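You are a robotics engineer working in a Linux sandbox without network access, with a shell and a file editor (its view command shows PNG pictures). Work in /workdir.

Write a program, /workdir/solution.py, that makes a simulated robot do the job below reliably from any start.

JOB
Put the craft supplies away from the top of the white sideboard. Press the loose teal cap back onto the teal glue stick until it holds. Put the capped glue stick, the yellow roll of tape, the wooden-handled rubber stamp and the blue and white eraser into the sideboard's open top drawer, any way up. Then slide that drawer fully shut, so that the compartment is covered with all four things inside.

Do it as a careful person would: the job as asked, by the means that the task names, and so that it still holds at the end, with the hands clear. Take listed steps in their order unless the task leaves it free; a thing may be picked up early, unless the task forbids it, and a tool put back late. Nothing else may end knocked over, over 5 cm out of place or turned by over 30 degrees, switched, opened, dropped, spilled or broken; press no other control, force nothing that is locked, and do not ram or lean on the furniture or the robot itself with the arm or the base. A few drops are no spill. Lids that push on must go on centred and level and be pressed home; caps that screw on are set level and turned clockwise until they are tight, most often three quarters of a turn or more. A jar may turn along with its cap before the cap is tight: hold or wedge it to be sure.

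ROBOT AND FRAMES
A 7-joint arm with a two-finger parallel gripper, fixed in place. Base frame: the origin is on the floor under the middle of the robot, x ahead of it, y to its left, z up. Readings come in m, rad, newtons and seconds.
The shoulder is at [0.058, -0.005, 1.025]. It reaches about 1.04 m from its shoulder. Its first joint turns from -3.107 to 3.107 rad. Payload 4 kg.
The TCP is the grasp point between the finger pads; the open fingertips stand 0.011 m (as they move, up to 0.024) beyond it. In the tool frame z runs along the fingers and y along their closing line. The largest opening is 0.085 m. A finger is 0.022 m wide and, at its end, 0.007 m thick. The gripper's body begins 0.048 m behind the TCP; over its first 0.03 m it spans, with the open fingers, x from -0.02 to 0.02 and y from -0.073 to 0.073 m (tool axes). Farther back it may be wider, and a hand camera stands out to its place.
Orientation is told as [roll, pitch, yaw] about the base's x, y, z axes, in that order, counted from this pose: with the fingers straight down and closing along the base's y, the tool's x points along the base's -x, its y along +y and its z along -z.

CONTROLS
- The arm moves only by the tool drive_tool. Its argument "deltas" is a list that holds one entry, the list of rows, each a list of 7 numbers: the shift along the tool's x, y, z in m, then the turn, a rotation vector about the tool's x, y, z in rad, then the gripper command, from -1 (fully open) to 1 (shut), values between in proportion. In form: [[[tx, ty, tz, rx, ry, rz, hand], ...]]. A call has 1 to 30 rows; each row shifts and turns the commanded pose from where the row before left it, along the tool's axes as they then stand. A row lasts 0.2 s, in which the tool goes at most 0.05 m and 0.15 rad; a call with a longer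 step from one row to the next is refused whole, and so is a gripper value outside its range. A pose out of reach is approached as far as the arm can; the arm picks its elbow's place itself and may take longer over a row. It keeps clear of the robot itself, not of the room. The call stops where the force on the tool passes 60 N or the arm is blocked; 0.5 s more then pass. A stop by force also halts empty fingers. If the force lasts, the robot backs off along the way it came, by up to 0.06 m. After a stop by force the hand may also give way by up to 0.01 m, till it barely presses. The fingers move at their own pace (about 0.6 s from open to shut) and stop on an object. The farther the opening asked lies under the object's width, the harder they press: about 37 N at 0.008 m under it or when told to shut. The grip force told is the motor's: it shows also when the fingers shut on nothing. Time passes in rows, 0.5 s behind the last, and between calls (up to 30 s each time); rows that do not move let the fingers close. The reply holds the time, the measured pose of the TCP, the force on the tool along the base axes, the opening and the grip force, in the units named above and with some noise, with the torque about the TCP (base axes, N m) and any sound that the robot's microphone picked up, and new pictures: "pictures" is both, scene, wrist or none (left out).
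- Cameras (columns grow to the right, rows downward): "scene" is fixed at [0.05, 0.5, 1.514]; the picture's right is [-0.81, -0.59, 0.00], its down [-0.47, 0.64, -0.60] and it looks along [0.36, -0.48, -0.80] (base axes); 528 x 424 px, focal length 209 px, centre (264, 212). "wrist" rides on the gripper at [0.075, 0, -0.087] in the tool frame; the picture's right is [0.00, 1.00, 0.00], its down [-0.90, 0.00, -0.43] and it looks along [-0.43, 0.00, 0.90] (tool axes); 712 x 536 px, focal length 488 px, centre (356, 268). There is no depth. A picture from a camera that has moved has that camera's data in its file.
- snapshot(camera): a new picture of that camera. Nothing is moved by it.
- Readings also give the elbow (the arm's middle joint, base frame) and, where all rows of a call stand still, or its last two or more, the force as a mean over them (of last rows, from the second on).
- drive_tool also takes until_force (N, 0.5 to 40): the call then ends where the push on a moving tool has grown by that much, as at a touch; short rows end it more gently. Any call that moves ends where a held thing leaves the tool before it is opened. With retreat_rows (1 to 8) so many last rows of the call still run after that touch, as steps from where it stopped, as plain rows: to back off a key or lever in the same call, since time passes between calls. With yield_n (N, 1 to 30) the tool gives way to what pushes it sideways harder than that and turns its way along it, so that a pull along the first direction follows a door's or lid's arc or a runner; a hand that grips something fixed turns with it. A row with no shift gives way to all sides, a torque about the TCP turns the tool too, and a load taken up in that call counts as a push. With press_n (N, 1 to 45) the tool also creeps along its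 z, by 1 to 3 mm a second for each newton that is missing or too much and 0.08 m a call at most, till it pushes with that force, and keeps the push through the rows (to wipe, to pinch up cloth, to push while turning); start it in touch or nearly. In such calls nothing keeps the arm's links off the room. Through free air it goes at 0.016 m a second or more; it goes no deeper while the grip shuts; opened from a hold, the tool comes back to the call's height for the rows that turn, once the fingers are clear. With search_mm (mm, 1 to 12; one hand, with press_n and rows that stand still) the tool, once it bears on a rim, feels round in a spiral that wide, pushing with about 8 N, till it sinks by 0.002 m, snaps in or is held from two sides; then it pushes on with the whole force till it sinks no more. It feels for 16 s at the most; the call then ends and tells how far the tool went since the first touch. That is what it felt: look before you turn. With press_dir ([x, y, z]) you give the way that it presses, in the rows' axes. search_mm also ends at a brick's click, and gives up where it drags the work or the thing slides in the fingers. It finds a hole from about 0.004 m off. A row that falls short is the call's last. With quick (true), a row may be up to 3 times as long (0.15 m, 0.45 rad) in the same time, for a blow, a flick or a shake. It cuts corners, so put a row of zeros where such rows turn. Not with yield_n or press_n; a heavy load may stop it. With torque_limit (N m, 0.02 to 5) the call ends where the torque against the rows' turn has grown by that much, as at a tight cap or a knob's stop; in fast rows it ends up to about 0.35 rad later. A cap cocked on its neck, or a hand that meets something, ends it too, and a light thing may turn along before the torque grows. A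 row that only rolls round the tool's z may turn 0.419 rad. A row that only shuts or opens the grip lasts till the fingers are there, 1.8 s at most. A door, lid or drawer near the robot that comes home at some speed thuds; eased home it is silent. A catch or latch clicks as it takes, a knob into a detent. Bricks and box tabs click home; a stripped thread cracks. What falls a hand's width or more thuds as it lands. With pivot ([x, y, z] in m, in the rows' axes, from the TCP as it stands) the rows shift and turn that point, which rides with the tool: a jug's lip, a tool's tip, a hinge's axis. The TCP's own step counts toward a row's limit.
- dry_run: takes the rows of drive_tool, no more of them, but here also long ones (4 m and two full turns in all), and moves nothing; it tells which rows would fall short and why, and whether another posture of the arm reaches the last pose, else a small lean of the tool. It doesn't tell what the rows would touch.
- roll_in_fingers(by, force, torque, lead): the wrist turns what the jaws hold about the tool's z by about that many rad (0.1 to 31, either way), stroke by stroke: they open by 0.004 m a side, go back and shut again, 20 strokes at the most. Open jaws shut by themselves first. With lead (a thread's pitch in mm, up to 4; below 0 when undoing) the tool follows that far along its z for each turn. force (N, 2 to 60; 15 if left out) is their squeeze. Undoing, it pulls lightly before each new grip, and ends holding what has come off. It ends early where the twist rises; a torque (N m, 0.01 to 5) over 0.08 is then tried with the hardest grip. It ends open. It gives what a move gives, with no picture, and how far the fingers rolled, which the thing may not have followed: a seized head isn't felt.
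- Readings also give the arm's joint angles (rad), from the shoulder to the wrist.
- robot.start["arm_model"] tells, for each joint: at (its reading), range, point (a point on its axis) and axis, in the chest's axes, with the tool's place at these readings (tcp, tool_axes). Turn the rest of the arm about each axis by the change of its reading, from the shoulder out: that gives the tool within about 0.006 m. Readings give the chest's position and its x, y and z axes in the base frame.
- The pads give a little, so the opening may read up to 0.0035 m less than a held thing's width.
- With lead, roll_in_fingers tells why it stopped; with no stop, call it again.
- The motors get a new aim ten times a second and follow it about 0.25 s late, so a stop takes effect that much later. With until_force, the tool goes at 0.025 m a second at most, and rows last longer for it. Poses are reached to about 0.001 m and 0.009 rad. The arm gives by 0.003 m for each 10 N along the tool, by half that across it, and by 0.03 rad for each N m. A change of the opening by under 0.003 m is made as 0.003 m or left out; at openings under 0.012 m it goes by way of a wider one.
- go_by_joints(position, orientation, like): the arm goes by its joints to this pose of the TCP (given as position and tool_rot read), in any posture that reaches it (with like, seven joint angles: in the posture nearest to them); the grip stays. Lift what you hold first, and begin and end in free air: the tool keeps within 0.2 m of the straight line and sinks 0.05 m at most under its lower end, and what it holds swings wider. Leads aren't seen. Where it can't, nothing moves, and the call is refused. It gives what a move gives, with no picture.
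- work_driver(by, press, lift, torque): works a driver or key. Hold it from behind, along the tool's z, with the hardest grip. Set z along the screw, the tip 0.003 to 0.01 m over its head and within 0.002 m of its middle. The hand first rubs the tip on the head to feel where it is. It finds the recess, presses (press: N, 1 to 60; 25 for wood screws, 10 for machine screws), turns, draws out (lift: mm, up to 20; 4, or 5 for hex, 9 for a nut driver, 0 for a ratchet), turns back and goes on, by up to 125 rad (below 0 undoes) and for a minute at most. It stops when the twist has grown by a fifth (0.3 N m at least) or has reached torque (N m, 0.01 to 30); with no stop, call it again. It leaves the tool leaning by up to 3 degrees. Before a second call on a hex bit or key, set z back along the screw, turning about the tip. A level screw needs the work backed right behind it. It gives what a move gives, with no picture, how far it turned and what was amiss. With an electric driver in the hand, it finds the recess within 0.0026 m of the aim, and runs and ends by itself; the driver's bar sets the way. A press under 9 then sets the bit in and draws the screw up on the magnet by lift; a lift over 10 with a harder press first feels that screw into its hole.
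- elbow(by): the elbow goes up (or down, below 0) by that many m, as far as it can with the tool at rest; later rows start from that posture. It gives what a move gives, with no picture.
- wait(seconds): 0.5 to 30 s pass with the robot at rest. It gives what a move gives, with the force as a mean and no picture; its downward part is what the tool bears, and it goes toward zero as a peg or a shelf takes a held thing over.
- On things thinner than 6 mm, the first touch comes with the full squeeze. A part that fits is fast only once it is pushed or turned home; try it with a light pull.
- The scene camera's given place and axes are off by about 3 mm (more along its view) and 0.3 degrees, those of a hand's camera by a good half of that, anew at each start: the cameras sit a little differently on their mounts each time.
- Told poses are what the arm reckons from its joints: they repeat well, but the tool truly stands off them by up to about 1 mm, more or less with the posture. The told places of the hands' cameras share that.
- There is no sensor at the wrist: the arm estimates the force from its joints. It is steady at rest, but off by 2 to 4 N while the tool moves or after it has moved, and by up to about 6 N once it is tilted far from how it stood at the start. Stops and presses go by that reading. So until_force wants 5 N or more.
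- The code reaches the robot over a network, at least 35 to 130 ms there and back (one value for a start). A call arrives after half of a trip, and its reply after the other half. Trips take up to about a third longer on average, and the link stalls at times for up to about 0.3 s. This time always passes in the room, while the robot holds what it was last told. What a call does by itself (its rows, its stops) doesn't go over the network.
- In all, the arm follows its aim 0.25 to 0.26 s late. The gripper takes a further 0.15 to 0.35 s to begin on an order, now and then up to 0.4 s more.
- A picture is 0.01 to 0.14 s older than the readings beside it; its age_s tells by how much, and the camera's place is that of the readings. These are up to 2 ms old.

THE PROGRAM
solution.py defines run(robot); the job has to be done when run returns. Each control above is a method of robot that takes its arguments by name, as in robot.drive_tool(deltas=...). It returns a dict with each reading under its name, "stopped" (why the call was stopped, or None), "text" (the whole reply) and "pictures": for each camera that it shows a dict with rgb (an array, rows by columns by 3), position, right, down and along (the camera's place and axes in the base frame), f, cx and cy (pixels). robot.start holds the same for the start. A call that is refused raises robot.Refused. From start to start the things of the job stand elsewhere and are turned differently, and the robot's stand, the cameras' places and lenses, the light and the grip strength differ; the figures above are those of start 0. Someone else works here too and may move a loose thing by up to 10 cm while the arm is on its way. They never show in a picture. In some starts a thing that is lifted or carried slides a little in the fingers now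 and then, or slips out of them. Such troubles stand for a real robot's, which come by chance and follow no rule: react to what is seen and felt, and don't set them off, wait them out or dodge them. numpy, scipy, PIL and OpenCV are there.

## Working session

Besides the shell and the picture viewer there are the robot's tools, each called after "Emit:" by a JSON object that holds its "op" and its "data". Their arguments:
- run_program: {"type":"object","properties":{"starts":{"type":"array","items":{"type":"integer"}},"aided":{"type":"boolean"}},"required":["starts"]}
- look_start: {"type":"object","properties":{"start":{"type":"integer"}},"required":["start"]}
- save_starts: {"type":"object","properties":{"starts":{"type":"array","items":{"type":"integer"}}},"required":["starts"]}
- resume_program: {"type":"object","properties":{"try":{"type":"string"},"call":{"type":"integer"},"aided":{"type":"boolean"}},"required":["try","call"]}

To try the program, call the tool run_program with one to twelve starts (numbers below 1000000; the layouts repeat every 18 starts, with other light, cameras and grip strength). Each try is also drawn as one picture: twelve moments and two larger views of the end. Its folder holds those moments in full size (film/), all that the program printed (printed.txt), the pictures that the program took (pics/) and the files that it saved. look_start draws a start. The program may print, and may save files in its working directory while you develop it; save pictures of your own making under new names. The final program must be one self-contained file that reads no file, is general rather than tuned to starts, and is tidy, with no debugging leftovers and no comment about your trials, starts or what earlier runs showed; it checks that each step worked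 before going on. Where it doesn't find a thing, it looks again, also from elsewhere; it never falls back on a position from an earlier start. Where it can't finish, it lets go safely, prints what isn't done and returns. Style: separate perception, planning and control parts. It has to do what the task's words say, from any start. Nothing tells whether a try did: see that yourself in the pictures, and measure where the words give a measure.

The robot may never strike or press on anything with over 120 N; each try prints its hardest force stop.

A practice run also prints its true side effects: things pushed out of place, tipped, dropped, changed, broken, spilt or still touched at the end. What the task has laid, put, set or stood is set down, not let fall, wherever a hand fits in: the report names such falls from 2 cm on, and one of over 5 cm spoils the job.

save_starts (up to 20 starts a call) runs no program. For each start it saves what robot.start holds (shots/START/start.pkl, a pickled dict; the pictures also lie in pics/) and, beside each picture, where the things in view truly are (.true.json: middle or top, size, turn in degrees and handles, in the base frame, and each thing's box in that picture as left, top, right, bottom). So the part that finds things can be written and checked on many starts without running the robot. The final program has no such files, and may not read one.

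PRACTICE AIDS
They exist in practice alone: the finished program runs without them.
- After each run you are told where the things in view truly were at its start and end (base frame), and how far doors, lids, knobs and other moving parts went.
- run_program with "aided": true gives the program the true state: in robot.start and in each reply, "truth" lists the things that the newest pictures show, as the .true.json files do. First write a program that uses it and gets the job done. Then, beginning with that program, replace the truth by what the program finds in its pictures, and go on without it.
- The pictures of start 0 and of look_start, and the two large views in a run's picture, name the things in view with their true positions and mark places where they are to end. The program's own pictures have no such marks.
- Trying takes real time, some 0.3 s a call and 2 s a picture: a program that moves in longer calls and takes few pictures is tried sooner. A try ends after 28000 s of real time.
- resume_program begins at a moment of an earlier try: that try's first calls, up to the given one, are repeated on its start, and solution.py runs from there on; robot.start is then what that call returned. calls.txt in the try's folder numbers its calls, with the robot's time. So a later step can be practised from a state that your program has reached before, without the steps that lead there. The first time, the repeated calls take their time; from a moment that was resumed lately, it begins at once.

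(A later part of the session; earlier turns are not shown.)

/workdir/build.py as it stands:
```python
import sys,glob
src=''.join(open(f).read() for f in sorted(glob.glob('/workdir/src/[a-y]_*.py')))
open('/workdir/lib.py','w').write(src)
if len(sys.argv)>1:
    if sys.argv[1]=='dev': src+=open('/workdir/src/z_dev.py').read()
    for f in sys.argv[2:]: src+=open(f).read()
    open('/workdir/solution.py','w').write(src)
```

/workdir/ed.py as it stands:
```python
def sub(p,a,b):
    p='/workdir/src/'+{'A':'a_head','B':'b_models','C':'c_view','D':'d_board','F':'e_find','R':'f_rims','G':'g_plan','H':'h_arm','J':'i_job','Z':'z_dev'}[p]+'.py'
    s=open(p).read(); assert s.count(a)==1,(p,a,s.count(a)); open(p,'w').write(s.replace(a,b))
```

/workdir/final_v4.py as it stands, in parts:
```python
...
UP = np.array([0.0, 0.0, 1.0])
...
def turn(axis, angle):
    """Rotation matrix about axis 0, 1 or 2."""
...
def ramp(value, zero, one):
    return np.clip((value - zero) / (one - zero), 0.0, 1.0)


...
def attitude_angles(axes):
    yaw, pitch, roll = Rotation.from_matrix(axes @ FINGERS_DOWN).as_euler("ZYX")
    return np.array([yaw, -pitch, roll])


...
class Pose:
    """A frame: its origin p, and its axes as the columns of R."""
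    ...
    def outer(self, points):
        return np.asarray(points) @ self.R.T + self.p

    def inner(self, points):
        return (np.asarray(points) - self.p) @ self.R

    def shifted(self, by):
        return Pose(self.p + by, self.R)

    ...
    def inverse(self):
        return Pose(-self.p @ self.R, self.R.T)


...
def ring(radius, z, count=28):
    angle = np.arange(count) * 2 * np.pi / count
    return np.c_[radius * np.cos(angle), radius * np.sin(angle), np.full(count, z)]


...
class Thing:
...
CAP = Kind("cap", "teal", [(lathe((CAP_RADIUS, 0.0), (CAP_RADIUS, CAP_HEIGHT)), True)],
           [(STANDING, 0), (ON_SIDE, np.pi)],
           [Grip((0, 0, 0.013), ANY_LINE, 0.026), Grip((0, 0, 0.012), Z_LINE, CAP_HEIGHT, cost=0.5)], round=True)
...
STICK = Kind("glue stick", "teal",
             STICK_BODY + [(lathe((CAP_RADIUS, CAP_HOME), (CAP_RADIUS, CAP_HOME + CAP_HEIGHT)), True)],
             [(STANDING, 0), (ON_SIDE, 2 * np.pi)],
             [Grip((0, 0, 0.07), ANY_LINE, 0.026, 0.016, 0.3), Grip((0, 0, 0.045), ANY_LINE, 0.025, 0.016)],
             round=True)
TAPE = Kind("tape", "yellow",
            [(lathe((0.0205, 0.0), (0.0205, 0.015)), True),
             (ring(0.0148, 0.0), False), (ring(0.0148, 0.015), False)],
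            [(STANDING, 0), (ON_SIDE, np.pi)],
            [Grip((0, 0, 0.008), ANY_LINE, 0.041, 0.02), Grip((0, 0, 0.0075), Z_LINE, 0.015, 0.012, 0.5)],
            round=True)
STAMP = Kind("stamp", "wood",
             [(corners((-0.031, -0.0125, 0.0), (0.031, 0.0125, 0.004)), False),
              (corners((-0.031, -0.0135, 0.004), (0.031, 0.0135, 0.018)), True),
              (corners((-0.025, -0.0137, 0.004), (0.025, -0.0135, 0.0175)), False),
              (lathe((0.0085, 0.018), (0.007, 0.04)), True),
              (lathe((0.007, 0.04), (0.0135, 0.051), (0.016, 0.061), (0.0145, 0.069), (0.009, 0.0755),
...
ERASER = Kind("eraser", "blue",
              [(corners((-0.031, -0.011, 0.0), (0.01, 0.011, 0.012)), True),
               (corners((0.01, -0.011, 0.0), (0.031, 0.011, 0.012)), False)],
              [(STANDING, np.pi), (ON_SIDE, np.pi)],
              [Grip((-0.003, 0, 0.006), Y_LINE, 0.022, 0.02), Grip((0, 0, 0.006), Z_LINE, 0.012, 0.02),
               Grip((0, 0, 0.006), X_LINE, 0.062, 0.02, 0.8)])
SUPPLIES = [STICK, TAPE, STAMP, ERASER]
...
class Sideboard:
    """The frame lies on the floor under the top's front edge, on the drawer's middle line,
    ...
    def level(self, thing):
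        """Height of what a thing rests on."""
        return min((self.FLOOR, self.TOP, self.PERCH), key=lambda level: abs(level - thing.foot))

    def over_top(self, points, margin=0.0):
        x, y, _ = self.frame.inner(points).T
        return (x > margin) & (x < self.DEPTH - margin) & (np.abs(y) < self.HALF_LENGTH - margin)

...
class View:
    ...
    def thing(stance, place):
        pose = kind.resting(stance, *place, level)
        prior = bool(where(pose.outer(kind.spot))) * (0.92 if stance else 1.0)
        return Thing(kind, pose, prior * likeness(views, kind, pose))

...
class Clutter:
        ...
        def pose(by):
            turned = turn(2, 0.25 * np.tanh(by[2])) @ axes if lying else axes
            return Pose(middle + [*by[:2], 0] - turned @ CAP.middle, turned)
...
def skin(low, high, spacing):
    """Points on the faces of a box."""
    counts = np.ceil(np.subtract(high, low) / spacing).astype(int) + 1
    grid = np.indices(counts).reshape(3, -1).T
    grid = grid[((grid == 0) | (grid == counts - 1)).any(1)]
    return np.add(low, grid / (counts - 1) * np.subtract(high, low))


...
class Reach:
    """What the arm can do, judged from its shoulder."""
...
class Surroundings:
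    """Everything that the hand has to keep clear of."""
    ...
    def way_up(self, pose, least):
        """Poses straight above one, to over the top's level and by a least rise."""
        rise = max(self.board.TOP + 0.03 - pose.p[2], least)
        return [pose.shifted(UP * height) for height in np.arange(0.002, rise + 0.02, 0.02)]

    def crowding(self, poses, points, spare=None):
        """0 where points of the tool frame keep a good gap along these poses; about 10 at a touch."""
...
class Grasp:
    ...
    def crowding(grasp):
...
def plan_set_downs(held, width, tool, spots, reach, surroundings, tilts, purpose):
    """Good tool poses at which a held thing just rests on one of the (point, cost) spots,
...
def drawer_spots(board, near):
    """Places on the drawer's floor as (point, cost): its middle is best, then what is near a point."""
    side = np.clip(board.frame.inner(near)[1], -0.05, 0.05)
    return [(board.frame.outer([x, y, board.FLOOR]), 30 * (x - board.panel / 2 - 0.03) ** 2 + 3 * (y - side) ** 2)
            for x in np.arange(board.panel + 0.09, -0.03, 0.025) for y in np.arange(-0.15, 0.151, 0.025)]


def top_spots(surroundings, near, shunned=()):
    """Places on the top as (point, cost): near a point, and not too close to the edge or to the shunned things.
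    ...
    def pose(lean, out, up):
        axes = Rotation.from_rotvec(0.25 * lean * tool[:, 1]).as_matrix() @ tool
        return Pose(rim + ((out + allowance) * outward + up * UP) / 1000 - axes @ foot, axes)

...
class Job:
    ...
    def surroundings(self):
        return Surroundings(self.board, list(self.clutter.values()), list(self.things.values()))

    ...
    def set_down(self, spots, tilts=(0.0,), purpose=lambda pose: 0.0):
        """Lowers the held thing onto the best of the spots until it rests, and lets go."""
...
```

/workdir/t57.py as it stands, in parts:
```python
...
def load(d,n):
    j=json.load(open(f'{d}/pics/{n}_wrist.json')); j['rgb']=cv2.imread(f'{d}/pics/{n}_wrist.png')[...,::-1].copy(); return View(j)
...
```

Emit:
{"op": "run_program", "data": {"starts": [152,153,154,155,156,157,158,159,160,161,162,163], "aided": false}}

```text
start 152: the program ran to its end; ended at 329 s after 145 calls; force stops 0; side effects: none; picture: runs/048_start152/film.png
truly, at the start (base frame, m): glue stick middle [0.708, 0.09, 0.842], turned -98.0 degrees; washi tape roll middle [0.838, 0.114, 0.807], turned 87.0 degrees; top sideboard drawer inside top [0.58, 0.07, 0.576], turned -90.0 degrees; rubber stamp middle [0.903, -0.07, 0.839], turned 84.0 degrees; eraser middle [0.742, -0.1, 0.806], turned 109.0 degrees; top sideboard drawer middle [0.518, 0.07, 0.628], slid to 0.28 (shut 0.0, open 0.348); sponge middle [0.728, -0.31, 0.816]
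truly, at the end (base frame, m): top sideboard drawer middle [0.798, 0.07, 0.628], slid to -0.0 (shut 0.0, open 0.348); kitchen scale tare button middle [0.712, 0.369, 0.819], slid to -0.0 (shut 0.0, open 0.002); kitchen scale middle [0.798, 0.424, 0.809], turned -90.0 degrees; measuring jug middle [0.968, 0.214, 0.872], turned -60.0 degrees; art brush middle [0.972, 0.027, 0.924], turned 94.0 degrees
truly, parts that move: top sideboard drawer slides from 0 (shut) to 348 (open) mm: 280 at the start, -0 to 280 on the way, -0 at the end; kitchen scale tare button slides from 0 (shut) to 2 (open) mm: -0 at the start, -0 to -0 on the way, -0 at the end; Advent journal cover turns from 0 (shut) to 175 (open) degrees: -0 at the start, -0 to -0 on the way, -0 at the end; water mister trigger turns from 0 (shut) to 20 (open) degrees: -0 at the start, -0 to -0 on the way, -0 at the end; middle sideboard drawer slides from 0 (shut) to 348 (open) mm: 0 at the start, 0 to 0 on the way, 0 at the end
Trying again: the tape slipped out of the fingers.
Trying again: the stamp slipped out of the fingers.
Trying again: the fingers did not close on the eraser as they should.
All done.

start 153: the program ran to its end; ended at 226 s after 90 calls; force stops 0; side effects: none; picture: runs/048_start153/film.png
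truly, at the start (base frame, m): glue stick middle [0.706, 0.202, 0.842], turned 42.0 degrees; washi tape roll middle [0.764, 0.2, 0.807], turned 17.0 degrees; top sideboard drawer inside top [0.58, 0.17, 0.576], turned -90.0 degrees; rubber stamp middle [0.792, 0.043, 0.839], turned 97.0 degrees; eraser middle [0.878, -0.087, 0.806], turned -151.0 degrees; top sideboard drawer middle [0.518, 0.17, 0.628], slid to 0.28 (shut 0.0, open 0.348); glue stick cap middle [0.684, 0.15, 0.812], turned 0.0 degrees; sponge middle [0.728, -0.21, 0.816]
truly, at the end (base frame, m): top sideboard drawer middle [0.798, 0.17, 0.628], slid to -0.0 (shut 0.0, open 0.348); kitchen scale tare button middle [0.666, 0.385, 0.819], slid to -0.0 (shut 0.0, open 0.002); kitchen scale middle [0.752, 0.44, 0.809], turned -90.0 degrees; measuring jug middle [0.921, 0.23, 0.872], turned -60.0 degrees; water mister middle [0.962, 0.44, 0.912], turned -90.0 degrees; tall glass middle [0.94, 0.028, 0.875], turned 0.0 degrees
truly, parts that move: top sideboard drawer slides from 0 (shut) to 348 (open) mm: 280 at the start, -0 to 280 on the way, -0 at the end; kitchen scale tare button slides from 0 (shut) to 2 (open) mm: -0 at the start, -0 to -0 on the way, -0 at the end; Advent journal cover turns from 0 (shut) to 175 (open) degrees: -0 at the start, -0 to -0 on the way, -0 at the end; middle sideboard drawer slides from 0 (shut) to 348 (open) mm: 0 at the start, 0 to 0 on the way, 0 at the end
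All done.

start 154: the program ran to its end; ended at 214 s after 90 calls; force stops 0; side effects: none; picture: runs/048_start154/film.png
truly, at the start (base frame, m): glue stick middle [0.071, 0.83, 0.842], turned -101.0 degrees; washi tape roll middle [0.067, 0.664, 0.807], turned 62.0 degrees; rubber stamp middle [0.284, 0.756, 0.839], turned 107.0 degrees; eraser middle [0.243, 0.679, 0.806], turned -40.0 degrees; top sideboard drawer middle [0.13, 0.518, 0.628], slid to 0.28 (shut 0.0, open 0.348)
truly, at the end (base frame, m): top sideboard drawer middle [0.13, 0.798, 0.628], slid to -0.0 (shut 0.0, open 0.348); sponge middle [0.51, 0.728, 0.816]; tall glass middle [0.211, 0.986, 0.875], turned 90.0 degrees
truly, parts that move: top sideboard drawer slides from 0 (shut) to 348 (open) mm: 280 at the start, -0 to 280 on the way, -0 at the end; kitchen scale tare button slides from 0 (shut) to 2 (open) mm: -0 at the start, -0 to -0 on the way, -0 at the end; Advent journal cover turns from 0 (shut) to 175 (open) degrees: -0 at the start, -0 to -0 on the way, -0 at the end; middle sideboard drawer slides from 0 (shut) to 348 (open) mm: 0 at the start, 0 to 0 on the way, 0 at the end
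All done.

start 155: the program ran to its end; ended at 221 s after 89 calls; force stops 0; side effects: none; picture: runs/048_start155/film.png
truly, at the start (base frame, m): glue stick middle [0.822, 0.006, 0.842], turned -35.0 degrees; washi tape roll middle [0.737, -0.074, 0.807], turned 36.0 degrees; top sideboard drawer inside top [0.58, -0.18, 0.576], turned -90.0 degrees; rubber stamp middle [0.67, -0.364, 0.839], turned 8.0 degrees; eraser middle [0.721, -0.211, 0.806], turned -64.0 degrees; top sideboard drawer middle [0.518, -0.18, 0.628], slid to 0.28 (shut 0.0, open 0.348)
truly, at the end (base frame, m): top sideboard drawer middle [0.798, -0.18, 0.628], slid to -0.0 (shut 0.0, open 0.348); sponge middle [0.728, -0.56, 0.816]; art brush middle [0.972, -0.241, 0.924], turned 94.0 degrees; art brush middle [0.983, -0.234, 0.926], turned 98.0 degrees; tall glass middle [0.986, -0.256, 0.875], turned 0.0 degrees; art brush middle [1.0, -0.239, 0.926], turned 50.0 degrees; art brush middle [1.006, -0.25, 0.926], turned 18.0 degrees
truly, parts that move: top sideboard drawer slides from 0 (shut) to 348 (open) mm: 280 at the start, -0 to 280 on the way, -0 at the end; kitchen scale tare button slides from 0 (shut) to 2 (open) mm: -0 at the start, -0 to -0 on the way, -0 at the end; water mister trigger turns from 0 (shut) to 20 (open) degrees: -0 at the start, -0 to -0 on the way, -0 at the end; Advent journal cover turns from 0 (shut) to 175 (open) degrees: -0 at the start, -0 to -0 on the way, -0 at the end; middle sideboard drawer slides from 0 (shut) to 348 (open) mm: 0 at the start, 0 to 0 on the way, 0 at the end
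All done.

start 156: the program ran to its end; ended at 234 s after 93 calls; force stops 0; side effects: none; picture: runs/048_start156/film.png
truly, at the start (base frame, m): glue stick middle [0.26, -0.658, 0.842], turned 30.0 degrees; washi tape roll middle [0.465, -0.471, 0.807], turned -179.0 degrees; top sideboard drawer inside top [0.283, -0.537, 0.576], turned -135.0 degrees; rubber stamp middle [0.48, -0.632, 0.839], turned 44.0 degrees; top sideboard drawer middle [0.239, -0.494, 0.628], slid to 0.28 (shut 0.0, open 0.348)
truly, at the end (base frame, m): top sideboard drawer middle [0.437, -0.692, 0.628], slid to -0.0 (shut 0.0, open 0.348); kitchen scale middle [0.651, -0.524, 0.809], turned -135.0 degrees; sponge middle [0.119, -0.911, 0.816]; measuring jug middle [0.624, -0.792, 0.872], turned -105.0 degrees
truly, parts that move: top sideboard drawer slides from 0 (shut) to 348 (open) mm: 280 at the start, -0 to 280 on the way, -0 at the end; kitchen scale tare button slides from 0 (shut) to 2 (open) mm: -0 at the start, -0 to -0 on the way, -0 at the end; Advent journal cover turns from 0 (shut) to 175 (open) degrees: -0 at the start, -0 to -0 on the way, -0 at the end; middle sideboard drawer slides from 0 (shut) to 348 (open) mm: 0 at the start, 0 to 0 on the way, 0 at the end; book press crank turns from 0 (shut) to 2520 (open) degrees: 0.1 at the start, 0.1 to 0.1 on the way, 0.1 at the end; book press platen slides from 0 (shut) to 56 (open) mm: 0 at the start, 0 to 0 on the way, 0 at the end; left sideboard door turns from 0 (shut) to 108 (open) degrees: 0 at the start, 0 to 0 on the way, 0 at the end
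All done.

start 157: the program ran to its end; ended at 271 s after 107 calls; force stops 0; side effects: none; picture: runs/048_start157/film.png
truly, at the start (base frame, m): glue stick middle [0.62, 0.428, 0.842], turned -42.0 degrees; washi tape roll middle [0.76, 0.264, 0.807], turned -24.0 degrees; top sideboard drawer inside top [0.502, 0.318, 0.576], turned -45.0 degrees; rubber stamp middle [0.73, 0.373, 0.839], turned 143.0 degrees; eraser middle [0.839, 0.301, 0.806], turned -31.0 degrees; top sideboard drawer middle [0.458, 0.274, 0.628], slid to 0.28 (shut 0.0, open 0.348)
truly, at the end (base frame, m): top sideboard drawer middle [0.657, 0.472, 0.628], slid to -0.0 (shut 0.0, open 0.348); sponge middle [0.875, 0.154, 0.816]; kitchen scale middle [0.569, 0.56, 0.809], turned -45.0 degrees; measuring jug middle [0.838, 0.531, 0.872], turned -15.0 degrees; art brush middle [0.973, 0.402, 0.924], turned 139.0 degrees; tall glass middle [0.993, 0.401, 0.875], turned 45.0 degrees; art brush middle [0.991, 0.423, 0.926], turned 95.0 degrees; Advent journal cover middle [1.039, 0.287, 0.819], turned to -0.0 degrees (shut 0.0, open 175.0); Advent journal middle [1.038, 0.289, 0.81], turned -45.0 degrees
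truly, parts that move: top sideboard drawer slides from 0 (shut) to 348 (open) mm: 280 at the start, -0 to 280 on the way, -0 at the end; kitchen scale tare button slides from 0 (shut) to 2 (open) mm: -0 at the start, -0 to -0 on the way, -0 at the end; book press crank turns from 0 (shut) to 2520 (open) degrees: 0.1 at the start, 0.1 to 0.1 on the way, 0.1 at the end; book press platen slides from 0 (shut) to 56 (open) mm: 0 at the start, 0 to 0 on the way, 0 at the end; Advent journal cover turns from 0 (shut) to 175 (open) degrees: -0 at the start, -0 to -0 on the way, -0 at the end; middle sideboard drawer slides from 0 (shut) to 348 (open) mm: 0 at the start, 0 to 0 on the way, 0 at the end; right sideboard door turns from 0 (shut) to 108 (open) degrees: 0 at the start, 0 to 0 on the way, 0 at the end; left sideboard door turns from 0 (shut) to 108 (open) degrees: 0 at the start, 0 to 0 on the way, 0 at the end
Trying again: the tape has been moved.
All done.

start 158: the program ran to its end; ended at 232 s after 90 calls; force stops 0; side effects: none; picture: runs/048_start158/film.png
truly, at the start (base frame, m): glue stick middle [0.695, 0.17, 0.842], turned -30.0 degrees; washi tape roll middle [0.694, 0.237, 0.807], turned 23.0 degrees; top sideboard drawer inside top [0.58, 0.27, 0.576], turned -90.0 degrees; rubber stamp middle [0.83, 0.116, 0.839], turned 83.0 degrees; eraser middle [0.774, -0.009, 0.806], turned 75.0 degrees; top sideboard drawer middle [0.518, 0.27, 0.628], slid to 0.28 (shut 0.0, open 0.348)
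truly, at the end (base frame, m): top sideboard drawer middle [0.798, 0.27, 0.628], slid to -0.0 (shut 0.0, open 0.348); kitchen scale tare button middle [0.712, 0.357, 0.819], slid to -0.0 (shut 0.0, open 0.002); kitchen scale middle [0.798, 0.412, 0.809], turned -90.0 degrees; measuring jug middle [0.968, 0.201, 0.872], turned -60.0 degrees
truly, parts that move: top sideboard drawer slides from 0 (shut) to 348 (open) mm: 280 at the start, -0 to 280 on the way, -0 at the end; kitchen scale tare button slides from 0 (shut) to 2 (open) mm: -0 at the start, -0 to -0 on the way, -0 at the end; book press crank turns from 0 (shut) to 2520 (open) degrees: 0.1 at the start, 0.1 to 0.1 on the way, 0.1 at the end; book press platen slides from 0 (shut) to 56 (open) mm: 0 at the start, 0 to 0 on the way, 0 at the end; Advent journal cover turns from 0 (shut) to 175 (open) degrees: -0 at the start, -0 to -0 on the way, -0 at the end; middle sideboard drawer slides from 0 (shut) to 348 (open) mm: 0 at the start, 0 to 0 on the way, 0 at the end; left sideboard door turns from 0 (shut) to 108 (open) degrees: 0 at the start, 0 to 0 on the way, 0 at the end
All done.

start 159: the program ran to its end; ended at 303 s after 127 calls; force stops 0; side effects: eraser was dropped, not set down; eraser was let fall 8 cm into its place; picture: runs/048_start159/film.png
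truly, at the start (base frame, m): glue stick middle [0.271, -0.683, 0.842], turned -91.0 degrees; washi tape roll middle [0.334, -0.608, 0.807], turned 69.0 degrees; top sideboard drawer inside top [0.32, -0.53, 0.576], turned 180.0 degrees; rubber stamp middle [0.151, -0.741, 0.839], turned -55.0 degrees; eraser middle [0.035, -0.85, 0.806], turned -26.0 degrees; top sideboard drawer middle [0.32, -0.468, 0.628], slid to 0.28 (shut 0.0, open 0.348)
truly, at the end (base frame, m): top sideboard drawer middle [0.32, -0.748, 0.628], slid to -0.0 (shut 0.0, open 0.348); kitchen scale tare button middle [0.413, -0.662, 0.819], slid to -0.0 (shut 0.0, open 0.002); kitchen scale middle [0.468, -0.748, 0.809], turned 180.0 degrees; sponge middle [-0.06, -0.678, 0.816]
truly, parts that move: top sideboard drawer slides from 0 (shut) to 348 (open) mm: 280 at the start, -0 to 280 on the way, -0 at the end; kitchen scale tare button slides from 0 (shut) to 2 (open) mm: -0 at the start, -0 to -0 on the way, -0 at the end; book press crank turns from 0 (shut) to 2520 (open) degrees: 0.1 at the start, 0.1 to 0.1 on the way, 0.1 at the end; book press platen slides from 0 (shut) to 56 (open) mm: 0 at the start, 0 to 0 on the way, 0 at the end; Advent journal cover turns from 0 (shut) to 175 (open) degrees: -0 at the start, -0 to -0 on the way, -0 at the end; left sideboard door turns from 0 (shut) to 108 (open) degrees: 0 at the start, 0 to 0 on the way, 0 at the end
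Trying again: the stamp slipped out of the fingers.
Trying again: the eraser slipped out of the fingers.
All done.

start 160: the program ran to its end; ended at 248 s after 98 calls; force stops 0; side effects: none; picture: runs/048_start160/film.png
truly, at the start (base frame, m): glue stick middle [0.807, 0.119, 0.842], turned 118.0 degrees; washi tape roll middle [0.784, 0.202, 0.807], turned -48.0 degrees; top sideboard drawer inside top [0.58, 0.07, 0.576], turned -90.0 degrees; rubber stamp middle [0.672, 0.019, 0.839], turned 180.0 degrees; eraser middle [0.808, -0.076, 0.806], turned -132.0 degrees; top sideboard drawer middle [0.518, 0.07, 0.628], slid to 0.28 (shut 0.0, open 0.348)
truly, at the end (base frame, m): top sideboard drawer middle [0.798, 0.07, 0.628], slid to -0.0 (shut 0.0, open 0.348); kitchen scale tare button middle [0.768, 0.285, 0.819], slid to -0.0 (shut 0.0, open 0.002); kitchen scale middle [0.854, 0.34, 0.809], turned -90.0 degrees
truly, parts that move: top sideboard drawer slides from 0 (shut) to 348 (open) mm: 280 at the start, -0 to 280 on the way, -0 at the end; kitchen scale tare button slides from 0 (shut) to 2 (open) mm: -0 at the start, -0 to -0 on the way, -0 at the end; Advent journal cover turns from 0 (shut) to 175 (open) degrees: -0 at the start, -0 to -0 on the way, -0 at the end; middle sideboard drawer slides from 0 (shut) to 348 (open) mm: 0 at the start, 0 to 0 on the way, 0 at the end
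All done.

start 161: the program ran to its end; ended at 274 s after 110 calls; force stops 0; side effects: none; picture: runs/048_start161/film.png
truly, at the start (base frame, m): glue stick middle [0.203, -0.696, 0.842], turned -122.0 degrees; washi tape roll middle [0.279, -0.775, 0.807], turned -92.0 degrees; rubber stamp middle [0.099, -0.679, 0.839], turned 92.0 degrees; top sideboard drawer middle [0.27, -0.518, 0.628], slid to 0.28 (shut 0.0, open 0.348)
truly, at the end (base frame, m): top sideboard drawer middle [0.27, -0.798, 0.628], slid to -0.0 (shut 0.0, open 0.348); kitchen scale tare button middle [0.377, -0.712, 0.819], slid to -0.0 (shut 0.0, open 0.002); kitchen scale middle [0.432, -0.798, 0.809], turned 180.0 degrees; measuring jug middle [0.221, -0.968, 0.872], turned -150.0 degrees; sponge middle [-0.11, -0.728, 0.816]
truly, parts that move: top sideboard drawer slides from 0 (shut) to 348 (open) mm: 280 at the start, -0 to 280 on the way, -0 at the end; kitchen scale tare button slides from 0 (shut) to 2 (open) mm: -0 at the start, -0 to -0 on the way, -0 at the end; book press crank turns from 0 (shut) to 2520 (open) degrees: 0.1 at the start, 0.1 to 0.1 on the way, 0.1 at the end; book press platen slides from 0 (shut) to 56 (open) mm: 0 at the start, 0 to 0 on the way, 0 at the end; Advent journal cover turns from 0 (shut) to 175 (open) degrees: -0 at the start, -0 to -0 on the way, -0 at the end
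All done.

start 162: the program ran to its end; ended at 295 s after 108 calls; force stops 0; side effects: none; picture: runs/048_start162/film.png
truly, at the start (base frame, m): glue stick middle [0.823, 0.212, 0.842], turned 88.0 degrees; washi tape roll middle [0.767, 0.284, 0.807], turned -105.0 degrees; top sideboard drawer inside top [0.58, 0.27, 0.576], turned -90.0 degrees; rubber stamp middle [0.798, 0.094, 0.839], turned 67.0 degrees; eraser middle [0.921, -0.029, 0.806], turned 137.0 degrees; top sideboard drawer middle [0.518, 0.27, 0.628], slid to 0.28 (shut 0.0, open 0.348)
truly, at the end (base frame, m): top sideboard drawer middle [0.798, 0.27, 0.628], slid to -0.0 (shut 0.0, open 0.348); kitchen scale tare button middle [0.712, 0.442, 0.819], slid to -0.0 (shut 0.0, open 0.002); kitchen scale middle [0.798, 0.497, 0.809], turned -90.0 degrees; measuring jug middle [0.968, 0.287, 0.872], turned -60.0 degrees; art brush middle [0.972, 0.101, 0.924], turned 94.0 degrees; art brush middle [0.983, 0.108, 0.926], turned 98.0 degrees
truly, parts that move: top sideboard drawer slides from 0 (shut) to 348 (open) mm: 280 at the start, -0 to 280 on the way, -0 at the end; kitchen scale tare button slides from 0 (shut) to 2 (open) mm: -0 at the start, -0 to -0 on the way, -0 at the end; water mister trigger turns from 0 (shut) to 20 (open) degrees: -0 at the start, -0 to -0 on the way, -0 at the end; book press crank turns from 0 (shut) to 2520 (open) degrees: 0.1 at the start, 0.1 to 0.1 on the way, 0.1 at the end; Advent journal cover turns from 0 (shut) to 175 (open) degrees: -0 at the start, -0 to -0 on the way, -0 at the end; middle sideboard drawer slides from 0 (shut) to 348 (open) mm: 0 at the start, 0 to 0 on the way, 0 at the end; left sideboard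 door turns from 0 (shut) to 108 (open) degrees: 0 at the start, 0 to 0 on the way, 0 at the end
Trying again: the eraser slipped out of the fingers.
All done.

start 163: the program ran to its end; ended at 299 s after 114 calls; force stops 0; side effects: none; picture: runs/048_start163/film.png
truly, at the start (base frame, m): glue stick middle [0.349, 0.629, 0.842], turned -129.0 degrees; washi tape roll middle [0.436, 0.687, 0.807], turned -28.0 degrees; top sideboard drawer inside top [0.219, 0.601, 0.576], turned -45.0 degrees; rubber stamp middle [0.475, 0.604, 0.839], turned -125.0 degrees; eraser middle [0.599, 0.667, 0.806], turned -18.0 degrees; top sideboard drawer middle [0.176, 0.557, 0.628], slid to 0.28 (shut 0.0, open 0.348)
truly, at the end (base frame, m): top sideboard drawer middle [0.374, 0.755, 0.628], slid to -0.0 (shut 0.0, open 0.348); sponge middle [0.593, 0.437, 0.816]; kitchen scale middle [0.253, 0.876, 0.809], turned -45.0 degrees; measuring jug middle [0.521, 0.848, 0.872], turned -15.0 degrees; tall glass middle [0.677, 0.718, 0.875], turned 45.0 degrees
truly, parts that move: top sideboard drawer slides from 0 (shut) to 348 (open) mm: 280 at the start, -0 to 280 on the way, -0 at the end; kitchen scale tare button slides from 0 (shut) to 2 (open) mm: -0 at the start, -0 to -0 on the way, -0 at the end; Advent journal cover turns from 0 (shut) to 175 (open) degrees: -0 at the start, -0 to -0 on the way, -0 at the end; middle sideboard drawer slides from 0 (shut) to 348 (open) mm: 0 at the start, 0 to 0 on the way, 0 at the end; left sideboard door turns from 0 (shut) to 108 (open) degrees: 0 at the start, 0 to 0 on the way, 0 at the end; book press platen slides from 0 (shut) to 56 (open) mm: 0 at the start, 0 to 0 on the way,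 0 at the end
Trying again: the tape has been moved.
All done.
```

```bash
cd /workdir && cat > lastn.py <<'E'
import glob,cv2,json,sys,numpy as np
ims=[]; n=int(sys.argv[2])
for f in sorted(glob.glob(f'runs/{sys.argv[1]}/pics/*_wrist.png'))[-n:]:
    im=cv2.imread(f).astype(np.float32); im=np.clip(im*235/np.percentile(im,97),0,255).astype(np.uint8)
    im=cv2.resize(im,None,fx=.5,fy=.5,interpolation=cv2.INTER_AREA); j=json.load(open(f[:-3]+'json'))
    cv2.putText(im,f[-13:-10]+' '+str(np.round(j['position'],2)),(4,18),0,.5,(0,0,255),1); ims.append(im)
cv2.imwrite('v/a.png',np.vstack([np.hstack(ims[i:i+4]) for i in range(0,n,4)]))
E
python lastn.py 048_start159 8; tail -32 runs/048_start159/calls.txt | tr '\n' ';'
```

```text
96 233.0 s drive_tool;97 235.7 s elbow;98 235.8 s dry_run;99 235.9 s dry_run;100 240.4 s drive_tool;101 242.8 s drive_tool;102 245.1 s dry_run;103 246.0 s dry_run;104 249.9 s drive_tool;105 251.0 s dry_run;106 252.6 s drive_tool;107 255.4 s drive_tool;108 256.3 s drive_tool;109 259.1 s drive_tool;110 261.2 s drive_tool;111 263.3 s dry_run;112 265.1 s drive_tool;113 267.6 s drive_tool;114 269.6 s drive_tool;115 271.4 s drive_tool;116 274.1 s drive_tool;117 276.5 s drive_tool;118 278.9 s drive_tool;119 279.6 s dry_run;120 279.8 s dry_run;121 283.2 s drive_tool;122 286.9 s drive_tool;123 293.5 s drive_tool;124 295.4 s drive_tool;125 297.8 s drive_tool;126 299.9 s drive_tool;127 302.7 s drive_tool;
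```

View /workdir/v/a.png

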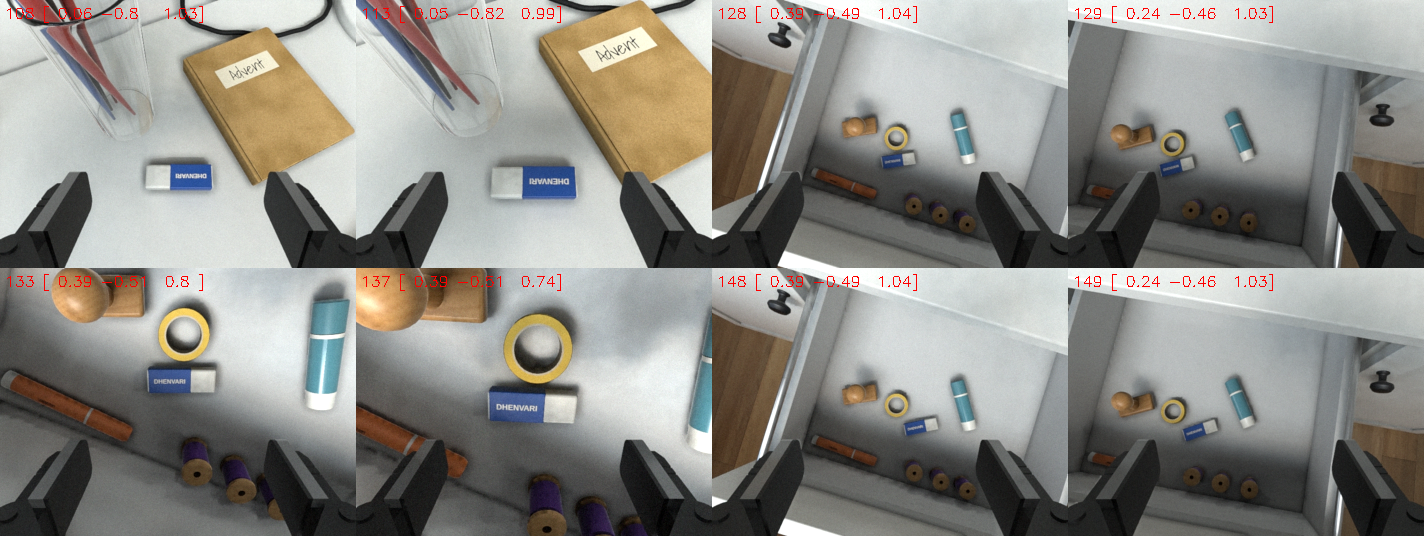

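```bash
cd /workdir && ls runs/048_start159/pics/*wrist.png | sed 's/.*\///' | tr '\n' ' '; sed -n '52,98p' runs/048_start159/calls.txt | sed 's/ s drive_tool//' | tr '\n' ';'; ls runs/048_start159/film | tr '\n' ' '; python lastn.py 048_start159 20; python - <<'E'
import cv2
im=cv2.imread('/workdir/v/a.png'); cv2.imwrite('/workdir/v/a.png',im[:268*3])
E
```

```text
000_wrist.png 002_wrist.png 004_wrist.png 005_wrist.png 007_wrist.png 011_wrist.png 016_wrist.png 020_wrist.png 022_wrist.png 046_wrist.png 052_wrist.png 066_wrist.png 071_wrist.png 084_wrist.png 085_wrist.png 086_wrist.png 090_wrist.png 095_wrist.png 108_wrist.png 113_wrist.png 128_wrist.png 129_wrist.png 133_wrist.png 137_wrist.png 148_wrist.png 149_wrist.png 52 112.3;53 115.2;54 116.0;55 118.9;56 121.1;57 126.0 s dry_run;58 128.2;59 130.3;60 132.1;61 133.6;62 133.7 s dry_run;63 133.9 s dry_run;64 137.5;65 140.2;66 142.9;67 144.3 s dry_run;68 144.8 s dry_run;69 147.8;70 148.3 s dry_run;71 150.4;72 153.2;73 154.0;74 156.9;75 159.2;76 164.4 s dry_run;77 170.2;78 172.7;79 174.8;80 176.6;81 179.1;82 179.3 s dry_run;83 179.5 s dry_run;84 184.0;85 184.3 s dry_run;86 185.9;87 188.7;88 189.6;89 192.5;90 194.7;91 218.5 s dry_run;92 225.2;93 226.9;94 228.9;95 230.8;96 233.0;97 235.7 s elbow;98 235.8 s dry_run;00_0s.png 01_22s.png 02_41s.png 03_62s.png 04_81s.png 05_99s.png 06_119s.png 07_143s.png 08_175s.png 09_219s.png 10_259s.png 11_303s.png 
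```

View /workdir/v/a.png

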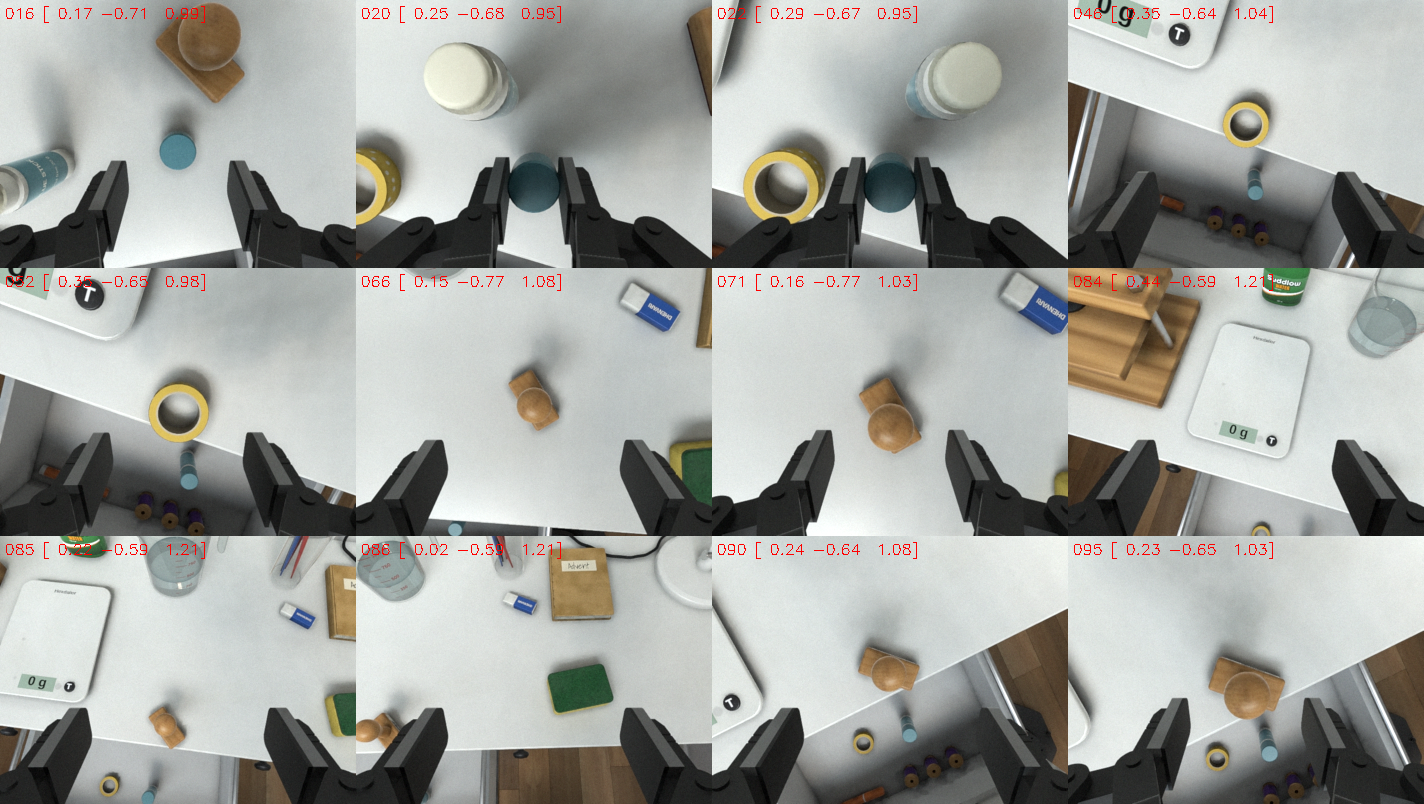

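```bash
cd /workdir && cat > solution.py <<'E'
def run(robot):
    s=robot.start
    print({k:s.get(k) for k in ('time','position','tool_rot','grip_width','wrist_force','heard','stopped')})
    r=robot.snapshot(camera='wrist')
    print([(t['name'],t['centre'],t.get('tilt')) for t in r.get('truth',[]) if t['name'] in ('glue stick','eraser','rubber stamp','washi tape roll')])
E
```

```text
(no output)
```

Emit:
{"op": "resume_program", "data": {"try": "048_start159", "call": 92, "aided": true}}

```text
start 159: the program ran to its end; ended at 225 s after 1 calls; force stops 0; side effects: eraser is still touched; picture: runs/049_start159/film.png
truly, at the start (base frame, m): glue stick middle [0.271, -0.683, 0.842], turned -91.0 degrees; washi tape roll middle [0.334, -0.608, 0.807], turned 69.0 degrees; top sideboard drawer inside top [0.32, -0.53, 0.576], turned 180.0 degrees; rubber stamp middle [0.151, -0.741, 0.839], turned -55.0 degrees; eraser middle [0.035, -0.85, 0.806], turned -26.0 degrees; top sideboard drawer middle [0.32, -0.468, 0.628], slid to 0.28 (shut 0.0, open 0.348)
truly, at the end (base frame, m): washi tape roll middle [0.372, -0.486, 0.583], turned 83.0 degrees; top sideboard drawer inside top [0.32, -0.53, 0.576], turned 180.0 degrees; rubber stamp middle [0.446, -0.484, 0.614], turned 25.0 degrees; eraser middle [0.298, -0.485, 0.734], turned -60.0 degrees; top sideboard drawer middle [0.32, -0.468, 0.628], slid to 0.28 (shut 0.0, open 0.348); glue stick cap middle [0.272, -0.487, 0.654], turned -59.0 degrees; thread spool middle [0.314, -0.384, 0.597], turned 168.0 degrees; thread spool middle [0.266, -0.383, 0.597], turned -176.0 degrees; thread spool middle [0.218, -0.381, 0.597], turned -178.0 degrees; sponge middle [-0.06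, -0.678, 0.816]; measuring jug middle [0.258, -0.918, 0.872], turned -150.0 degrees
truly, parts that move: top sideboard drawer slides from 0 (shut) to 348 (open) mm: 280 at the start, 280 to 280 on the way, 280 at the end; book press crank turns from 0 (shut) to 2520 (open) degrees: 0.1 at the start, 0.1 to 0.1 on the way, 0.1 at the end; book press platen slides from 0 (shut) to 56 (open) mm: 0 at the start, 0 to 0 on the way, 0 at the end; Advent journal cover turns from 0 (shut) to 175 (open) degrees: -0 at the start, -0 to -0 on the way, -0 at the end; middle sideboard drawer slides from 0 (shut) to 348 (open) mm: 0 at the start, 0 to 0 on the way, 0 at the end; left sideboard door turns from 0 (shut) to 108 (open) degrees: 0 at the start, 0 to 0 on the way, 0 at the end
{'time': 225.2, 'position': [0.2975, -0.485, 0.7595], 'tool_rot': [0.007, 0.554, 0.525], 'grip_width': 0.062, 'wrist_force': [-0.4, 2.6, 0.2], 'heard': None, 'stopped': None}
[('glue stick', [0.272, -0.487, 0.617], 0), ('washi tape roll', [0.372, -0.486, 0.583], 0), ('rubber stamp', [0.446, -0.484, 0.614], 0), ('eraser', [0.298, -0.485, 0.734], 18)]
```

Emit:
{"op": "resume_program", "data": {"try": "044_start140", "call": 123, "aided": true}}

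```text
start 140: the program ran to its end; ended at 307 s after 1 calls; force stops 0; side effects: eraser was let fall 4 cm into its place; picture: runs/050_start140/film.png
truly, at the start (base frame, m): glue stick middle [0.695, 0.17, 0.842], turned -30.0 degrees; washi tape roll middle [0.694, 0.237, 0.807], turned 23.0 degrees; top sideboard drawer inside top [0.58, 0.27, 0.576], turned -90.0 degrees; rubber stamp middle [0.83, 0.116, 0.839], turned 83.0 degrees; eraser middle [0.774, -0.009, 0.806], turned 75.0 degrees; top sideboard drawer middle [0.518, 0.27, 0.628], slid to 0.28 (shut 0.0, open 0.348); sponge middle [0.728, -0.11, 0.816]
truly, at the end (base frame, m): glue stick middle [0.537, 0.22, 0.617], turned -61.0 degrees; washi tape roll middle [0.539, 0.317, 0.583], turned 46.0 degrees; top sideboard drawer inside top [0.58, 0.27, 0.576], turned -90.0 degrees; rubber stamp middle [0.534, 0.391, 0.614], turned 114.0 degrees; eraser middle [0.587, 0.228, 0.581], turned 25.0 degrees; top sideboard drawer middle [0.518, 0.27, 0.628], slid to 0.28 (shut 0.0, open 0.348); glue stick cap middle [0.537, 0.22, 0.654], turned -32.0 degrees; thread spool middle [0.434, 0.264, 0.597], turned -102.0 degrees; thread spool middle [0.433, 0.216, 0.597], turned -86.0 degrees; thread spool middle [0.431, 0.168, 0.597], turned -88.0 degrees; kitchen scale middle [0.798, 0.412, 0.809], turned -90.0 degrees; measuring jug middle [0.968, 0.201, 0.872], turned -60.0 degrees
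truly, parts that move: top sideboard drawer slides from 0 (shut) to 348 (open) mm: 280 at the start, 280 to 280 on the way, 280 at the end; book press crank turns from 0 (shut) to 2520 (open) degrees: 0.1 at the start, 0.1 to 0.1 on the way, 0.1 at the end; water mister trigger turns from 0 (shut) to 20 (open) degrees: -0 at the start, -0 to -0 on the way, -0 at the end; book press platen slides from 0 (shut) to 56 (open) mm: 0 at the start, 0 to 0 on the way, 0 at the end; Advent journal cover turns from 0 (shut) to 175 (open) degrees: -0 at the start, -0 to -0 on the way, -0 at the end; middle sideboard drawer slides from 0 (shut) to 348 (open) mm: 0 at the start, 0 to 0 on the way, 0 at the end; left sideboard door turns from 0 (shut) to 108 (open) degrees: 0 at the start, 0 to 0 on the way, 0 at the end
{'time': 306.7, 'position': [0.5635, 0.2487, 0.8371], 'tool_rot': [0.0, 0.351, 1.915], 'grip_width': 0.0, 'wrist_force': [2.4, 0.8, -0.3], 'heard': 'thud', 'stopped': 'stopped in row 18: the held thing left the tool; the commanded pose is now the measured one'}
[('glue stick', [0.537, 0.22, 0.617], 0), ('washi tape roll', [0.539, 0.317, 0.583], 0), ('rubber stamp', [0.534, 0.391, 0.614], 0), ('eraser', [0.587, 0.228, 0.581], 0)]
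```

```bash
cd /workdir && python - <<'E'
from ed import sub
sub('G','''def hand_points(opening, held=None):''','''def outer_points(kind):
    """Points all over the outside of a kind of thing."""
    if kind.round:
        heights = np.linspace(0, kind.high[2], 2 + int(kind.high[2] / 0.014))
        return np.vstack([ring(kind.high[0], z, 14) for z in heights])
    return np.vstack([skin(part.min(0), part.max(0), 0.011) for part, _ in kind.parts])


def hand_points(opening, held=None):''')
sub('G','''[held.pose.outer(held.kind.points)[::2]] if held''','''[held.pose.outer(outer_points(held.kind))] if held''')
sub('G','''def drawer_spots(board, near):
    """Places on the drawer's floor as (point, cost): its middle is best, then what is near a point."""
    side = np.clip(board.frame.inner(near)[1], -0.05, 0.05)
    return [(board.frame.outer([x, y, board.FLOOR]), 30 * (x - board.panel / 2 - 0.03) ** 2 + 3 * (y - side) ** 2)
            for x in np.arange(board.panel + 0.09, -0.03, 0.025) for y in np.arange(-0.15, 0.151, 0.025)]
''','''def drawer_spots(surroundings, near):
    """Places on the drawer's floor as (point, cost): its middle is best, then what is near a point,
    and not too close to what is in there already."""
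    board, spots = surroundings.board, []
    side = np.clip(board.frame.inner(near)[1], -0.05, 0.05)
    inside = [thing for thing in surroundings.things if board.level(thing) == board.FLOOR]
    for x, y in itertools.product(np.arange(board.panel + 0.09, -0.03, 0.025), np.arange(-0.15, 0.151, 0.025)):
        spot = board.frame.outer([x, y, board.FLOOR])
        company = sum(ramp(np.hypot(*(spot - thing.middle)[:2]), 0.085, 0.04) for thing in inside)
        spots.append((spot, 30 * (x - board.panel / 2 - 0.03) ** 2 + 3 * (y - side) ** 2 + company))
    return spots
''')
sub('J','''drawer_spots(self.board, self.arm.pose.p)''','''drawer_spots(self.surroundings, self.arm.pose.p)''')
sub('J','''        arm, board = self.arm, self.board
        if self.held:
            here = arm.pose.p
            with contextlib.suppress(Trouble):
                self.set_down(top_spots(self.surroundings, here) if board.over_top(here) else drawer_spots(board, here))
''','''        arm, board = self.arm, self.board
        if self.held:
            spots = top_spots if board.over_top(arm.pose.p) else drawer_spots
            with contextlib.suppress(Trouble):
                self.set_down(spots(self.surroundings, arm.pose.p))
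''')
E
python build.py dev; cat > t159.py <<'E'
from dev import *
import importlib.util
spec=importlib.util.spec_from_file_location('old','final_v4.py'); old=importlib.util.module_from_spec(spec); sys.modules['old']=old; spec.loader.exec_module(old)
print({k.name:len(outer_points(k)) for k in SUPPLIES+[CAP]},len(hand_points(.05)))
board=Sideboard(Pose(np.array([0.32,-0.655+0.012,0]),turn(2,-np.pi/2)),0.278)
things=[Thing(STICK,Pose(np.array([0.272,-0.487,.576]),np.eye(3))),Thing(TAPE,Pose(np.array([0.372,-0.486,.576]),np.eye(3))),Thing(STAMP,Pose(np.array([0.446,-0.484,.576]),turn(2,np.radians(25))))]
S=Surroundings(board,[],things); reach=Reach(np.array([.058,-.005,1.025]))
tool=Pose(np.array([0.2975,-0.485,0.7595]),Rotation.from_euler('xyz',[0.007,0.554,0.525]).as_matrix()@np.diag([-1.,1,-1]))
for flip in (0,np.pi):
    held=Thing(ERASER,tool.inverse()@Pose(np.array([0.298,-0.485,0.728]),turn(2,np.radians(-60)+flip)))
    way=S.way_up(tool.shifted(-0.15*UP),0.06)
    print('old',S.crowding(way,old.hand_points(0.082,held)),'new',S.crowding(way,hand_points(0.082,held)))
t=time.time(); ps=plan_set_downs(held,0.062,tool,drawer_spots(S,np.array([0.035,-0.85,0.82])),reach,S,(0,-.15,-.3),lambda p:0.); print(time.time()-t)
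for p in ps: print(p.p,attitude_angles(p.R),S.crowding(S.way_up(p,.06),hand_points(.082,held)))
E
python t159.py
```

```text
{'glue stick': 112, 'tape': 42, 'stamp': 268, 'eraser': 68, 'cap': 42} 462
old 25.592560879121972 new 34.93613039133785
old 34.88408642495871 new 34.88408642495871
11.127414464950562
[ 0.37   -0.5676  0.6077] [-0.7854  0.554   0.    ] 0.36990348757961355
[ 0.3444 -0.567   0.6077] [-2.3562  0.554   0.    ] 0.8925728640313697
[ 0.3727 -0.5703  0.6089] [-0.7854  0.404   0.    ] 0.650836171142644
[ 0.3417 -0.5697  0.6089] [-2.3562  0.404   0.    ] 0.54029209709595
[ 0.3411 -0.5438  0.6089] [-2.618  0.404  0.   ] 0.00020286093765793902
[ 0.3685 -0.546   0.6089] [-1.8326  0.404   0.    ] 0.3665107985731174
```

```bash
cd /workdir && sed -i 's/-0.655+0.012/-0.59/' t159.py && sed -i "s/^    print('old'.*/&; print('   without the stick: old',S.without(things[0]).crowding(way,old.hand_points(0.082,held)))/" t159.py && python t159.py
```

```text
{'glue stick': 112, 'tape': 42, 'stamp': 268, 'eraser': 68, 'cap': 42} 462
old 1.3011946623020936 new 10.644764174517968
   without the stick: old 0.06175163134991067
old 10.592720208138836 new 10.592720208138836
   without the stick: old 0.06175163134991067
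18.455195665359497
[ 0.3194 -0.4889  0.6077] [-2.618  0.554  0.   ] 0.03283817065677274
[ 0.2267 -0.4683  0.6094] [-0.5236  0.254   0.    ] 0.04753606601883748
[ 0.2253 -0.4699  0.6094] [-0.7854  0.254  -0.    ] 0.15370177823442135
[ 0.3195 -0.4637  0.6077] [-2.8798  0.554   0.    ] 0.31347135645577207
[ 0.2276 -0.4664  0.6094] [-0.2618  0.254   0.    ] 0.45038960597247835
[ 0.2279 -0.4894  0.6094] [0.    0.254 0.   ] 0.24142536351971508
```

```bash
cd /workdir && python build.py final && cp solution.py final_v5.py && awk 'length>120' solution.py; grep -n "pickle\|truth" solution.py; tail -3 solution.py
```

```text
def run(robot):
    Job(robot).run()
```

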